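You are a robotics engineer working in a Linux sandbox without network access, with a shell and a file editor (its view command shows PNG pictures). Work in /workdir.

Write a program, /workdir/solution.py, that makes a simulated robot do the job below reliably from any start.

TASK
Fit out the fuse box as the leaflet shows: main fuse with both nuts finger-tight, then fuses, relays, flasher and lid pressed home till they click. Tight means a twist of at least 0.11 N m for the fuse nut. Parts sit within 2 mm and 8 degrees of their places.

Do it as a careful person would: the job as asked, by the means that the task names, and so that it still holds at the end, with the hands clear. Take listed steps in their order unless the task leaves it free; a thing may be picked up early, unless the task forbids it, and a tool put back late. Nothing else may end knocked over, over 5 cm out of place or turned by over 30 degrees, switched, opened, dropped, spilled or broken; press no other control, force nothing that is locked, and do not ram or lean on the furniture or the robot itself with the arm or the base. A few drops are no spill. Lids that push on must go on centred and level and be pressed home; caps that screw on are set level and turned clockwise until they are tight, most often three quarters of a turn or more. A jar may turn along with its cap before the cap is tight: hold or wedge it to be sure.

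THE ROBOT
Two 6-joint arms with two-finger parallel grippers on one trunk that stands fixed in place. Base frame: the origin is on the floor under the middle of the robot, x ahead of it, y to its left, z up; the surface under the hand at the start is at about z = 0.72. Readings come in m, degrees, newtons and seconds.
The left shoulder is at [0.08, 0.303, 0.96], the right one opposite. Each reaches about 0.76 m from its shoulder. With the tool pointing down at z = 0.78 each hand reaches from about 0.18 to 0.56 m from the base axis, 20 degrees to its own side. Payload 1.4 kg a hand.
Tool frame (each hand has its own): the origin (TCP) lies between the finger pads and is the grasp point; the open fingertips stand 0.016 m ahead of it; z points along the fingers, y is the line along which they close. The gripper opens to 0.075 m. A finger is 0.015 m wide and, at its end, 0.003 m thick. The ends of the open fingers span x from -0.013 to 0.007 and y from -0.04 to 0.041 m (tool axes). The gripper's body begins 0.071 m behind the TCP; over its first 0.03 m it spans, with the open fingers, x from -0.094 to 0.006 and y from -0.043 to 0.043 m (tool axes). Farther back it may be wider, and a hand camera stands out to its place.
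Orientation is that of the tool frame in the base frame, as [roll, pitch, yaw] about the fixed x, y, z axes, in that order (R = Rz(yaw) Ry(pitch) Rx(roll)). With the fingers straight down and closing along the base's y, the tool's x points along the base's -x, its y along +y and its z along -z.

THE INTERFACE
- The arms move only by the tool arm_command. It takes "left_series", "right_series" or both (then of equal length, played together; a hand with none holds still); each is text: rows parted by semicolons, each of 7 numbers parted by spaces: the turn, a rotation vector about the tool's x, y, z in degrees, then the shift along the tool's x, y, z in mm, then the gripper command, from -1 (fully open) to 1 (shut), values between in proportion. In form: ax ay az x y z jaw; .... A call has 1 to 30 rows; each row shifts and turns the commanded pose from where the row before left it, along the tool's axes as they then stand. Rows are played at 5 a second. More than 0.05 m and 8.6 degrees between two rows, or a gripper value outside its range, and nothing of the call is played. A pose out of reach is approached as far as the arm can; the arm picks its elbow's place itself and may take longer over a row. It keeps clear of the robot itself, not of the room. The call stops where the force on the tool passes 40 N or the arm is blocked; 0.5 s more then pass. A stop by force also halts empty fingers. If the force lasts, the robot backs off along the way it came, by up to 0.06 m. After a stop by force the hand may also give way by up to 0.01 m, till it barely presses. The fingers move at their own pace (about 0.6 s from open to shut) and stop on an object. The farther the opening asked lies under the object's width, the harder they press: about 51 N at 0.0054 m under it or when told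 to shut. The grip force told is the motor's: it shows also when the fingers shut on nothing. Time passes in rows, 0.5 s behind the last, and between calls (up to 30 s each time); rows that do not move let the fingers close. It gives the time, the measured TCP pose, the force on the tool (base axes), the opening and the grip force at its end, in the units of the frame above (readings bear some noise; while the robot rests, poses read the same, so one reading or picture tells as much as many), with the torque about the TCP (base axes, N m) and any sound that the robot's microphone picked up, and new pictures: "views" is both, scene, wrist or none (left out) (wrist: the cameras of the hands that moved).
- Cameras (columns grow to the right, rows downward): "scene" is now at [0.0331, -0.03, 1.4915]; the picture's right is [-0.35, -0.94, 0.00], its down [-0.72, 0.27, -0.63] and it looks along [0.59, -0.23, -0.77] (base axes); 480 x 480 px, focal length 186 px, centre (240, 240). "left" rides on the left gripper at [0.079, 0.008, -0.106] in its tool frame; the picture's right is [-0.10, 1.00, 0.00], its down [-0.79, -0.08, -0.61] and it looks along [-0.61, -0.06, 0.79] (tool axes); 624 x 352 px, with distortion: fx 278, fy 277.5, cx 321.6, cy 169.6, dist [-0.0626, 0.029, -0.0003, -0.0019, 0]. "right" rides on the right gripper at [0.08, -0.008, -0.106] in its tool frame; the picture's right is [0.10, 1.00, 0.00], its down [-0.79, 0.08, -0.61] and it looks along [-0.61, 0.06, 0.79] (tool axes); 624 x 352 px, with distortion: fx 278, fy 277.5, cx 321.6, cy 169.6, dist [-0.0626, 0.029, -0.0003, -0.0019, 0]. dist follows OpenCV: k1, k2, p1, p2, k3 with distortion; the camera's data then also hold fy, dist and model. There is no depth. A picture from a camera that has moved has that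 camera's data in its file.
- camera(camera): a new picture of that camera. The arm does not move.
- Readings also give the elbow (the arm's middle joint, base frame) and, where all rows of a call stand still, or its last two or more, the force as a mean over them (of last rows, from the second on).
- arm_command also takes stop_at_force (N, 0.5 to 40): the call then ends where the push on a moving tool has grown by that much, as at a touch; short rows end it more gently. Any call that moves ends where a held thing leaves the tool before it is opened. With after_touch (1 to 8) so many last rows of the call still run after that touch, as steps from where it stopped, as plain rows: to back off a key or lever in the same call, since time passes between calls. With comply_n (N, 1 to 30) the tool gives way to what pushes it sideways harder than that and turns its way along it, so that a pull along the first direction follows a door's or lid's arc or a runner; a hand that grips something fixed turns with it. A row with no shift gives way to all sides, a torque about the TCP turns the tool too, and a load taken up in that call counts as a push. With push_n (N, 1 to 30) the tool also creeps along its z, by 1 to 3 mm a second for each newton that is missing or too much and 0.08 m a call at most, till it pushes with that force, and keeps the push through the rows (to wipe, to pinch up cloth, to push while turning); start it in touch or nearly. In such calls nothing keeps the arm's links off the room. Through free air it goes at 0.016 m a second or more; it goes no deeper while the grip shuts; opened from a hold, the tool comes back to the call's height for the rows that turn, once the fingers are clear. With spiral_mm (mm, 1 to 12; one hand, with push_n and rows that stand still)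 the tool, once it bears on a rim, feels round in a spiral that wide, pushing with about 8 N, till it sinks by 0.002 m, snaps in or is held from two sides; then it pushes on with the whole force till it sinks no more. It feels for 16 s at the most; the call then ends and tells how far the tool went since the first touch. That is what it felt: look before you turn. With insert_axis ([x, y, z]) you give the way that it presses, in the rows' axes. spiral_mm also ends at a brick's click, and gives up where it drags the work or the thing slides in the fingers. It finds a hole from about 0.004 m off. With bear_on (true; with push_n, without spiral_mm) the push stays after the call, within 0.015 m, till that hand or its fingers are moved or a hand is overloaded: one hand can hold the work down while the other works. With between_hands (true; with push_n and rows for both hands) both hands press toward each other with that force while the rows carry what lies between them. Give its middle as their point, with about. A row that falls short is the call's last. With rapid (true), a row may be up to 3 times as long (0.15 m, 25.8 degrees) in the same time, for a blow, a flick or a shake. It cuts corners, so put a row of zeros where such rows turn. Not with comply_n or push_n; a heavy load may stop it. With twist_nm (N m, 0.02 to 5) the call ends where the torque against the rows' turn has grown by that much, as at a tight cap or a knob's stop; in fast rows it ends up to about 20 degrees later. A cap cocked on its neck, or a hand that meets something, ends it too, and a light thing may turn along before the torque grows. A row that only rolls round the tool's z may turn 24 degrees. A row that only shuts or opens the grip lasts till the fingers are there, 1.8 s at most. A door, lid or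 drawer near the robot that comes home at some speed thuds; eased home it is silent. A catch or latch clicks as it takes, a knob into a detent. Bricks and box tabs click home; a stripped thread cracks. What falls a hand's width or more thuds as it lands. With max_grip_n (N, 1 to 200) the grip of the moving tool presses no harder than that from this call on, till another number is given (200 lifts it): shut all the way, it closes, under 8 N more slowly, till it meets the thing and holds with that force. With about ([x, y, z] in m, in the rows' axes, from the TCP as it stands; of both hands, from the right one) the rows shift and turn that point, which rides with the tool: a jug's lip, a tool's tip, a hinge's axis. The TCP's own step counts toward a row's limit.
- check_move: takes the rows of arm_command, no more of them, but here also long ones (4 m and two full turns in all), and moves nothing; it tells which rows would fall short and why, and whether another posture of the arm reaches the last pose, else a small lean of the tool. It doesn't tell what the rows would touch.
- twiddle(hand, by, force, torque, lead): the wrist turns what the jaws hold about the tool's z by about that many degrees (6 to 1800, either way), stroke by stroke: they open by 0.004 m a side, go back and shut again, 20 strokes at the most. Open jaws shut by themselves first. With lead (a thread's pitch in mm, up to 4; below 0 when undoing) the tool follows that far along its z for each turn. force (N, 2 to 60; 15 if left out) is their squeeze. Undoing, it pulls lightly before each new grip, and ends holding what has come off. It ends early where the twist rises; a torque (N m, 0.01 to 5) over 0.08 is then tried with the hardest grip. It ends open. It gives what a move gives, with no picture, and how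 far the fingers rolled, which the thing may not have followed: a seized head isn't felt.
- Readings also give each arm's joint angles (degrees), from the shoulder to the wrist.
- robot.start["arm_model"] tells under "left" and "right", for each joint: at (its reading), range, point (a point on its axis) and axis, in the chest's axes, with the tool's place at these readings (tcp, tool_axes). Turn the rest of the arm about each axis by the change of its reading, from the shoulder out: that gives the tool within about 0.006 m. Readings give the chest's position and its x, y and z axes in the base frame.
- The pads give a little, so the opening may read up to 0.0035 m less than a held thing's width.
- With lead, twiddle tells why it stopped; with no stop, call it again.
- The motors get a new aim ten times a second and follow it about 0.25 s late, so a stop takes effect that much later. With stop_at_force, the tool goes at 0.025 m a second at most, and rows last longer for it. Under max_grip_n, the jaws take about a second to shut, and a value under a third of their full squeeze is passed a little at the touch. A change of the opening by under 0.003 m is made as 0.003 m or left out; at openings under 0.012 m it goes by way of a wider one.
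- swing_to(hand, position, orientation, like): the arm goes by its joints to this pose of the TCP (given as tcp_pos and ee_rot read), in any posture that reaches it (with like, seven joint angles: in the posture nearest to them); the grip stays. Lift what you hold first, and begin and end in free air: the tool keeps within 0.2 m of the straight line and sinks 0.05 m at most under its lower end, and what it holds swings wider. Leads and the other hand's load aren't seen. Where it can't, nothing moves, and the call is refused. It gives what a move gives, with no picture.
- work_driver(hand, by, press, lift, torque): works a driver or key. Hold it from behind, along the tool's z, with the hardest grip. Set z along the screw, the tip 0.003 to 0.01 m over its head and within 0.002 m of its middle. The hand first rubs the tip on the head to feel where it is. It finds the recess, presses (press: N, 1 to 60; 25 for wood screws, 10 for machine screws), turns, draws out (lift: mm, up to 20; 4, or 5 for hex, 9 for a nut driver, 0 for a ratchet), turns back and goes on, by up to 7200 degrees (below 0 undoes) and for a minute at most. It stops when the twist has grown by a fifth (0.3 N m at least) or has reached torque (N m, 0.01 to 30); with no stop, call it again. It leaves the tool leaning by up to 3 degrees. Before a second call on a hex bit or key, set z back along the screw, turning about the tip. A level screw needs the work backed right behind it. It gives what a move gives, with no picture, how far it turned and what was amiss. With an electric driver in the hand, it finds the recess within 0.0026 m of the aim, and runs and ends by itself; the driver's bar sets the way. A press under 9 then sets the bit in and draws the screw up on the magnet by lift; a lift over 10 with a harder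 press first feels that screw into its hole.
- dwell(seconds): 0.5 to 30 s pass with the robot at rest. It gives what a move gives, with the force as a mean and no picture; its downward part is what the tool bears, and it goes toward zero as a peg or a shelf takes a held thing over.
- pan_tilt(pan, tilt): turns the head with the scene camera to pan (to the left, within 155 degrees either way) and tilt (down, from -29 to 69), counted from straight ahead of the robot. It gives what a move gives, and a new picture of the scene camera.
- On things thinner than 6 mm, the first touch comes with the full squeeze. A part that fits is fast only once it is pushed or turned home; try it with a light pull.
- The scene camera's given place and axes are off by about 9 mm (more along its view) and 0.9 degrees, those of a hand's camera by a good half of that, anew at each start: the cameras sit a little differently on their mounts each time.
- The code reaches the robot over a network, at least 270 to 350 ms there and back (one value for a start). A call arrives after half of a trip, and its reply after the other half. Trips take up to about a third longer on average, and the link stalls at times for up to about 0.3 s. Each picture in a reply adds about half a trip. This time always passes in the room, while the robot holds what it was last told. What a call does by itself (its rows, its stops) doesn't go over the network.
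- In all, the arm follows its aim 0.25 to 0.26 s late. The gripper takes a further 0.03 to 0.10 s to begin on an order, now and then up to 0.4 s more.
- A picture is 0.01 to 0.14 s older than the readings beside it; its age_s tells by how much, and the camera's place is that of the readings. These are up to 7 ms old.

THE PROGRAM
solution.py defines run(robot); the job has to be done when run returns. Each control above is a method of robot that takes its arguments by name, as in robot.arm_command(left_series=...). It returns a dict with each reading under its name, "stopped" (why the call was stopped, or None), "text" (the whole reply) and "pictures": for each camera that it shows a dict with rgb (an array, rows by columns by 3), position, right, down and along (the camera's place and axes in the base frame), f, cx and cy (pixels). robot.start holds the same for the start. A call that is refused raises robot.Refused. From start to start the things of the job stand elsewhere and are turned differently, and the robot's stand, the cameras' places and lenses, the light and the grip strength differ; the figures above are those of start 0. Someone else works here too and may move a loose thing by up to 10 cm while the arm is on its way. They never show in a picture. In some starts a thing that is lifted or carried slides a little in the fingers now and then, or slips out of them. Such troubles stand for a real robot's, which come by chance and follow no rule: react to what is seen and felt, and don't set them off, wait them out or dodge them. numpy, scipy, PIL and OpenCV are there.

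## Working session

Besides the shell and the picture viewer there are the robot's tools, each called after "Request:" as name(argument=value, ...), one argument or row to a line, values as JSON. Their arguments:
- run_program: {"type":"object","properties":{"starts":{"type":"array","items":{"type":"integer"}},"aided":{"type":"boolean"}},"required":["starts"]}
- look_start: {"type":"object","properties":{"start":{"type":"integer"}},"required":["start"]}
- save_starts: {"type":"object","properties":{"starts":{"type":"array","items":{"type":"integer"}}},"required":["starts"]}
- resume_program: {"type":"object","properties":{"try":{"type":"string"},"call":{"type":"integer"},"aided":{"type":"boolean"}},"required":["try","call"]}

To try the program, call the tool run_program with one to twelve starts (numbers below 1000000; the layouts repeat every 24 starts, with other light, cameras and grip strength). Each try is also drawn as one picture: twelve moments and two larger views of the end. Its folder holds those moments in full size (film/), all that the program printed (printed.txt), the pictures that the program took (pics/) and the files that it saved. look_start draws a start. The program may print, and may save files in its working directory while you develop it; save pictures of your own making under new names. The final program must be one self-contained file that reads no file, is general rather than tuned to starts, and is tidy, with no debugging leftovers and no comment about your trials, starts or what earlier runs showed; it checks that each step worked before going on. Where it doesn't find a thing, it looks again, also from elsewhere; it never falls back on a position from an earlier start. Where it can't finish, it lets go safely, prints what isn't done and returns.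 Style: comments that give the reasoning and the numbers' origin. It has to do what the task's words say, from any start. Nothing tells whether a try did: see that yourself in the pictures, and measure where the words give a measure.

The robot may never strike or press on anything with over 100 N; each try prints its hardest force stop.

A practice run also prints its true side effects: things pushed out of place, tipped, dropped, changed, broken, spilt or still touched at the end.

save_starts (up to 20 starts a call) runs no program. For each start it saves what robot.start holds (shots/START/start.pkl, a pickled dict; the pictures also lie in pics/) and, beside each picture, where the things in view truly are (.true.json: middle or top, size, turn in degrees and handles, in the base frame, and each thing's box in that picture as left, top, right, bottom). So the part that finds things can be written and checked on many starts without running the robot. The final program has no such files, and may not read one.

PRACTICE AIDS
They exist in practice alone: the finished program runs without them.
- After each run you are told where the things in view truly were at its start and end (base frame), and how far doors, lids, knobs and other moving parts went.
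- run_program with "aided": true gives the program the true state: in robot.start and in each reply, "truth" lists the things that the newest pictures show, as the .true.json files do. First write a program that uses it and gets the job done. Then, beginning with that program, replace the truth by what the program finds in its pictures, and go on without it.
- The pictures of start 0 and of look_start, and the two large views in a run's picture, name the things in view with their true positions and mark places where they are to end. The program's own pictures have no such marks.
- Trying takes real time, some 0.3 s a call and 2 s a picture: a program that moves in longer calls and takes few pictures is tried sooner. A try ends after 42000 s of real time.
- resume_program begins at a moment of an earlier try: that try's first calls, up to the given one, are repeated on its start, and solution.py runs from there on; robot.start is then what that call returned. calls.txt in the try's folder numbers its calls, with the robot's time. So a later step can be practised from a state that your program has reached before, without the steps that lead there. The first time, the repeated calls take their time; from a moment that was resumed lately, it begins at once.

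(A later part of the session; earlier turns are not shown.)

```bash
cd /workdir && wc -l src/*.py && cat dev/e12.py && cat tools/build tools/ed
```

```text
    55 src/dbg.py
   185 src/s1_geom.py
    74 src/s1h_shape.py
   356 src/s2_arm.py
   143 src/s3_box.py
   145 src/s3k_kinds.py
    49 src/s4_cal.py
   201 src/s4v_vision.py
   203 src/s5_room.py
   210 src/s6_find.py
   191 src/s7_plan.py
   139 src/s8_work.py
   161 src/s9_fit.py
  2112 total

def run(robot):
    s = int(_os.getcwd().split('start')[-1]); r = Fitter(robot); r.prepare()
    for k in {0: [3, 5, 8], 1: [4, 6, 17], 2: [8, 7, 9], 3: [17, 0, 1]}[s % 4]:
        p = r.parts[k]; ok = r.fit(p); log('RESULT', p.name, ok); checkpoint(r, 'done ' + p.name)
        if not ok: break
        if k == 17: break
#!/bin/bash
# tools/build [extra.py ...]  -> solution.py (debug);  tools/build final -> stripped
cd /workdir; export LC_ALL=C
if [ "$1" = final ]; then cat $(ls src/s[0-9]*.py | sort) | grep -v '#DBG$' > solution.py
else cat $(ls src/s[0-9]*.py | sort) src/dbg.py > dev/sol.py; cat dev/sol.py "$@" > solution.py; fi
#!/bin/bash
# python from stdin with sub()/cut(), then build
cd /workdir; (echo "import sys;sys.path.insert(0,'tools');from sub import *"; cat) | python3 - && tools/build "$@"
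```

```bash
cd /workdir && cat src/s8_work.py src/s9_fit.py
```

```text
# ---------------------------------------------------------------- handling

class Handler(Planner):
    def shut(self, hand, width):
        """Closes the fingers; tells whether they hold something of this width.  The pads give by up to 3.5 mm."""
        hand.jaw = 1.0
        hand.play([hand.command] * 3)
        log('shut', hand.side, hand.opening, '%.4f' % width)  #DBG
        return width - 3.5 * MM < hand.opening < width + 2 * MM

    def holding(self, hand):
        return hand.load is not None and hand.opening > np.ptp(hand.load.kind.body.corners, axis=0).min() - 3.5 * MM

    def lower(self, hand, T, within=0.5 * MM):
        """Brings the fingers down until they or their load touch, at about the pose T."""
        way = hand.lever((0, 0, TIP))[1]
        hand.settle(pose(way / way[2] * 2 * MM) @ T, within=within, scale=(1, 1, 0.5))
        hand.dip(2.0)

    def withdraw(self, hand, distance=0.04):
        """Straight up at first, to get clear of the neighbours; a stretched arm has to draw in as well."""
        start = hand.tool()
        for rise in (0.4 * distance, 0.15 * distance, 0.0):
            corner, end = shift(z=rise) @ start, backed(shift(z=rise) @ start, distance - rise)
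            if not np.isnan(hand.postures(np.array([corner, end]), STRETCHED - 3 * DEG, 1.5 * DEG)).any():
                return hand.follow(hand.line(corner) + hand.line(end, start=hand.solve(corner, STRETCHED - 4 * DEG, DEG)))
        hand.follow(hand.arc(hand.q + np.array([0, -6, 6, 0, 0, 0]) * DEG))        # the shoulder up, the elbow in

    def pick(self, hand, part, grip, opening, twist=0.0):
        def goal():
            return part.T @ pose(R=rot(grip.up * twist)) @ grip.G

        log('PICK', part.name, hand.side, grip.up, grip.G[:3, 1], '%.0f %.0f' % (grip.lean / DEG, twist / DEG), '%.4f %.4f' % (grip.depth, opening))  #DBG
        hand.set_opening(opening)
        planned = goal()
        self.travel(hand, hand.solve(backed(planned, 0.035)))
        if self.locate(part, self.look(hand)) < 0.25 and not part.doubted:
            part.doubted = True        # if it is found here again, it was only glare
            raise Trouble("the %s is not where it was" % part.name)
        if part.kind.name == "flasher":        # it may have rolled, which does not matter to the grip
            roll = turn(z=heading(part.kind.up(part.T)) - heading(grip.up)) if abs(grip.up[2]) < 0.5 else np.eye(4)
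            grip = Grip(part.kind, roll[:3, :3] @ grip.up, roll[:3, :3] @ grip.G[:3, 1], grip.lean, grip.depth, grip.out)
        if (np.abs(between(planned, goal())) > np.array([15, 15, 15, 30, 30, 30]) * U6).any():
            raise Trouble("the %s lies otherwise than it seemed" % part.name)
        hand.go(backed(goal(), 8 * MM))
        hand.settle(backed(goal(), 8 * MM), within=1.5 * MM)
        self.locate(part, self.look(hand), read=False)
        if grip.touch:
            self.lower(hand, goal())
        else:
            hand.settle(goal(), scale=(1, 1, 0.7))
        if not self.shut(hand, grip.width):
            hand.set_opening(opening)
            raise Trouble("the fingers missed the " + part.name)
        grasp = inv(hand.tool()) @ part.T @ pose(R=rot(grip.up * twist))
        hand.load, hand.grip, part.doubted = part, inv(grip.G), False
        hand.grip[0, 3] = grasp[0, 3]
        if not grip.touch:
            hand.grip[2, 3] = grasp[2, 3]
        self.withdraw(hand)
        self.in_hand(hand, [self.look(hand)], [1.5, 0.3, 0.6, 1, 2, 1])

    def lay(self, hand, P):
        part, T = hand.load, P @ inv(hand.grip)
        log('LAY', part.name, P[:3, 3], part.kind.up(P))  #DBG
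        self.travel(hand, hand.solve(shift(z=0.03) @ T))
        hand.go(shift(z=4 * MM) @ T)
        self.lower(hand, T, 1.2 * MM)
        part.T = pose((hand.tool() @ hand.grip - P)[:3, 3] * (1, 1, 0)) @ P
        hand.set_opening(hand.opening + 0.012)
        hand.load = None
        self.withdraw(hand)

    def hand_over(self, giver, fitting):
        taker, part = self.other(giver), giver.load
        P, grip = self.meeting(giver, taker, fitting)
        if P is None:
            raise Trouble("no handover was found for the " + part.name)
        log('MEET', P[:3, 3], (P @ inv(giver.grip))[:3, 2], (P @ grip.G)[:3, 2], grip.G[:3, 1], '%.0f' % (grip.lean / DEG))  #DBG
        self.travel(giver, giver.solve(P @ inv(giver.grip)))
        self.in_hand(giver, [self.look(giver)], [1.5, 0.3, 0.6, 1, 2, 1])
        taker.set_opening(grip.width + 0.01)
        P = giver.tool() @ giver.grip
        self.travel(taker, taker.solve(P @ grip.G @ shift(z=-0.05)), alone=False)
        taker.go(P @ grip.G @ shift(z=-0.02))
        taker.settle(P @ grip.G @ shift(z=-0.02), within=1.5 * MM)
        view = self.look(taker)
        Q, _ = fit_edges(part.kind.shape, P, [view], np.array([2, 2, 2, 1, 1, 1]) * U6, covers=self.fingers(), reach=4)
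        Q = read_print(part.kind, Q, [view])
        log('seen by taker', (Q - P)[:3, 3] @ taker.tool()[:3, :3] / MM, between(P, Q)[3:] / DEG, '%.2f' % _); shot(view, [(part.kind.shape, Q)], 'pre')  #DBG
        if np.linalg.norm(between(P, Q)[3:]) > 30 * DEG:
            giver.grip = inv(giver.tool()) @ Q
            raise Trouble("the %s is held the wrong way round" % part.name)
        taker.go(Q @ grip.G @ shift(z=-3 * MM))
        taker.settle(Q @ grip.G)
        if not self.shut(taker, grip.width):
            taker.set_opening(grip.width + 0.01)
            raise Trouble("the %s hand missed the %s" % (taker.side, part.name))
        giver.set_opening(giver.opening + 0.012)
        taker.play([taker.command])
        taker.load, taker.grip, giver.load = part, inv(grip.G), None
        taker.grip[[0, 2], 3] = (inv(taker.tool()) @ Q)[[0, 2], 3]
        giver.go(giver.tool() @ shift(z=-0.025))
        giver.set_opening(0.06)
        self.in_hand(taker, [self.look(taker), giver.view()], [1.5, 0.3, 1.5, 1, 3, 1])
        giver.go(giver.tool() @ shift(z=-0.025))

    def bring(self, part):
        """Gets the part into a hand that can fit it."""
        fitting = self.fitting_grips(part)
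        if not fitting:
            raise Trouble("no grip can fit the " + part.name)
        for _ in range(4):
            way = self.direct(part, fitting)
            if way is not None:
                hand, grip, opening = way
                self.pick(hand, part, grip, opening)
                if grip.up[2] > 0.5:
                    return hand
                self.hand_over(hand, fitting)
                return self.other(hand)
            options, fetches = [], self.fetches(part)
            for hand in self.hands:
                for cost, _, grip, twist, opening in [option for option in fetches if option[1] is hand][:4]:
                    options.append((cost + self.staging(part, hand, grip.G, fitting)[0], hand, grip, opening, twist))
            if not options:
                raise Trouble("no grip can lift the " + part.name)
            _, hand, grip, opening, twist = min(options, key=lambda option: option[0])
            self.pick(hand, part, grip, opening, twist)
            self.put_down(hand, fitting)
        raise Trouble("the %s could not be brought to its seat" % part.name)

    def put_down(self, hand, fitting):
        P = self.staging(hand.load, hand, inv(hand.grip), fitting)[1]
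        if P is None:
            raise Trouble("there is no place for the " + hand.load.name)
        self.lay(hand, P)


# ---------------------------------------------------------------- fitting

# Where a part does not go in, it is tried this far (mm) from where it seems to belong.  The slots take
# a part from about 1 mm off along x, and 1.7 mm along y.
PROBES = [(0, 0), (0, 0), (1.3, 0), (-1.3, 0), (0, 1.5), (0, -1.5), (2.6, 0), (-2.6, 0)]
FORCES = (12.0, 22.0, 32.0)        # push fits go home at 5 to 25 N
NUT_GRIP = 30.0                    # with this squeeze the fingers slip over a nut's corners at 0.2 N m or more


class Fitter(Handler):
    def height(self, hand, seat):
        """How far the held part is above its seat, by the box's marks."""
        view = self.look(hand)
        P = inv(self.box_in(view) @ seat) @ view.tool @ hand.grip
        log('at', between(np.eye(4), P) / U6, hand.force, hand.heard); shot(view, [(hand.load.kind.shape, view.tool @ hand.grip)], 'at')  #DBG
        return P[2, 3]

    def aim(self, hand, seat, point):
        """Steers the held part by the box's marks to just above its seat, and lowers it until it touches."""
        way = hand.lever(point)[1]
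        above = shift(z=hand.load.kind.entry) @ seat @ inv(hand.grip)
        hand.go(shift(z=4 * MM) @ self.box @ above, learn=False)
        hand.settle(lambda view: pose(way / way[2] * 2 * MM) @ self.box_in(view) @ above, point, scale=(1, 1, 0.5))
        hand.dip(3.0)

    def clicked(self, hand):
        return "snap" in hand.heard or "click" in hand.heard

    def push_in(self, hand, seat, point):
        """Presses the held part down for as long as it gives way; returns its height above the seat."""
        kind, height = hand.load.kind, self.height(hand, seat)
        rest = THREAD * (kind.name == "nut")
        for force in (3.0, 3.0, 5.0) if kind.name in ("main", "nut") else (5.0, *FORCES):
            hand.press(shift(z=-np.clip(height - rest, 0, 8 * MM)) @ hand.tool(), point, -force * UP)
            log('pressed', force, hand.force)  #DBG
            hand.ease()
            if not self.holding(hand):
                raise Trouble("the %s slipped from the fingers" % hand.load.name)
            height = self.height(hand, seat)
            if self.clicked(hand) or (kind.name in ("main", "nut") and height < rest + 1.5 * MM):
                break
        return height

    def insert(self, hand, part):
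        """Takes the held part to its seat and presses it home, or sets a nut on its stud."""
        kind, seat = part.kind, self.seating(hand, part, inv(hand.grip), hand.opening)[1]
        if seat is None:
            raise Trouble("the %s is badly held" % part.name)
        self.travel(hand, hand.solve(shift(z=kind.entry + 0.012) @ self.box @ seat @ inv(hand.grip)))
        self.in_hand(hand, [self.look(hand)], [1.0, 0.3, 0.6, 1, 2, 1])
        checkpoint(self, 'above ' + part.name)  #DBG
        rest, hand.heard = THREAD * (kind.name == "nut"), ""
        for attempt, (dx, dy) in enumerate(PROBES):
            point = apply(hand.grip, (0, 0, kind.shape.low[2]))
            self.aim(hand, shift(dx * MM, dy * MM) @ seat, point)
            height = self.push_in(hand, seat, point)
            if self.clicked(hand) or height < rest + 0.4 * (kind.entry - rest):
                break
            # It stands on the box, which tells its height.  One camera cannot tell how far along its line
            # of sight the part is, so that is where the error lies.
            ray = hand.grip[:3, 3] - hand.eye[:3, 3]
            hand.grip[:3, 3] += ray * np.clip(kind.entry - height, -4 * MM, 4 * MM) / (hand.tool()[2, :3] @ ray)
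            log('ray', hand.grip[:3, 3] / MM)  #DBG
        else:
            raise Trouble("the %s did not go in" % part.name)
        hand.set_opening(hand.opening + RELEASE)
        hand.load, part.T, part.fitted = None, self.box @ shift(z=rest) @ seat, True
        self.withdraw(hand, 0.03)
        shot(hand.view(), [(kind.shape, part.T)], 'done')  #DBG

    def turn_nut(self, hand, path, step):
        """Grips the nut at the first pose and turns it to the last, `step` poses at a time.  Tells whether
        it held still, so that its corners began to prise the fingers open."""
        hand.settle(shift(z=0.6 * NUT_LIFT) @ path[0], within=1.5 * MM)
        hand.settle(lambda view: self.box_in(view) @ inv(self.box) @ path[0], within=0.9 * MM)
        hand.jaw = 1.0
        hand.play([hand.command] * 4, max_grip_n=NUT_GRIP)
        if not 10.5 * MM < hand.opening < 15.5 * MM:
            raise Trouble("the fingers missed the nut")
        least = hand.opening
        for k in range(1, len(path), step):
            postures = [hand.solve(T) for T in path[k:k + step]]
            hand.follow(postures, learn=False, push=2.0)
            least, lag = min(least, hand.opening), postures[-1][5] - hand.q[5]
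            log('  turn', k * 5, '%.4f' % hand.opening, '%.2f' % (lag / DEG), hand.force, hand.heard)  #DBG
            if hand.opening > least + 0.6 * MM and lag > 0.7 * DEG:
                return True
        return False

    def screw(self, hand, part):
        """Runs a nut down its stud, stroke by stroke, until it has twice in a row withstood the fingers."""
        turned, held = 0.0, 0
        while held < 2:
            if turned > 11 * 2 * np.pi:
                raise Trouble("the %s does not tighten" % part.name)
            height = max(0.0, THREAD - PITCH * turned / (2 * np.pi))
            path = self.stroke(hand, part, height)
            if path is None:
                raise Trouble("the %s cannot be turned" % part.name)
            log('stroke %.0f' % (turned / DEG), len(path) * 5 - 5, hand.solve(path[0]) / DEG, hand.solve(path[-1]) / DEG)  #DBG
            part.T = self.box @ shift(z=height) @ part.seat
            hand.set_opening(NUT_OPENING)
            self.turn_back(hand, shift(z=NUT_LIFT) @ path[0])
            stuck = self.turn_nut(hand, path, 3 if height < 1.5 * MM else 12)
            held = held + 1 if stuck else 0
            turned += 0 if stuck else max(1, round((len(path) - 1) / 12)) * 60 * DEG
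        hand.set_opening(NUT_OPENING)
        hand.play([hand.command], max_grip_n=200)
        part.T = self.box @ part.seat
        self.withdraw(hand, 0.03)

    def turn_back(self, hand, T):
        """Lifts the fingertips to their place in T and turns the tool about them."""
        tip = apply(T, (0, 0, TIP))
        start, end = hand.solve(pose(tip - apply(hand.tool(), (0, 0, TIP))) @ hand.tool()), hand.solve(T)
        hand.follow([hand.solve(pose(tip, hand.tool(q)[:3, :3]) @ shift(z=-TIP)) for q in [start] + hand.arc(end, start)])

    def recover(self, part):
        """After a mishap: hands clear, the part back on the bench, and a new look for it."""
        for hand in sorted(self.hands, key=lambda hand: hand.load is not None):
            if hand.load is not None and not self.holding(hand):
                part.T, hand.load = hand.tool() @ hand.grip, None
            if self.room(hand, hand.tool())[0] < 0.02 or np.linalg.norm(hand.tool()[:3, 3] - self.other(hand).tool()[:3, 3]) < 0.08:
                self.withdraw(hand)
        for hand in self.hands:
            if hand.load is not None:
                part.T = hand.tool() @ hand.grip
                self.put_down(hand, self.fitting_grips(part))
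        if not part.fitted:
            near, part.T = None if part.T is None else part.T[:3, 3], None
            self.search([part], near)

    def fit(self, part):
        for attempt in range(6):
            try:
                if attempt:
                    self.recover(part)
                if part.T is None:
                    raise Trouble("the %s was not found" % part.name)
                if not part.fitted:
                    hand = self.bring(part)
                    self.insert(hand, part)
                if part.kind.name == "nut":
                    self.screw(hand, part)
                return True
            except Trouble as trouble:
                print(trouble)
                log('TROUBLE', trouble)  #DBG
        return False

    def prepare(self):
        for hand in self.hands:
            self.park(hand)
        self.find_box()
        for hand in self.nearest_first(self.box[:3, 3]):
            self.study_box(hand)
        checkpoint(self, 'calibrated')  #DBG
        self.search(self.parts)
        checkpoint(self, 'found')  #DBG
```

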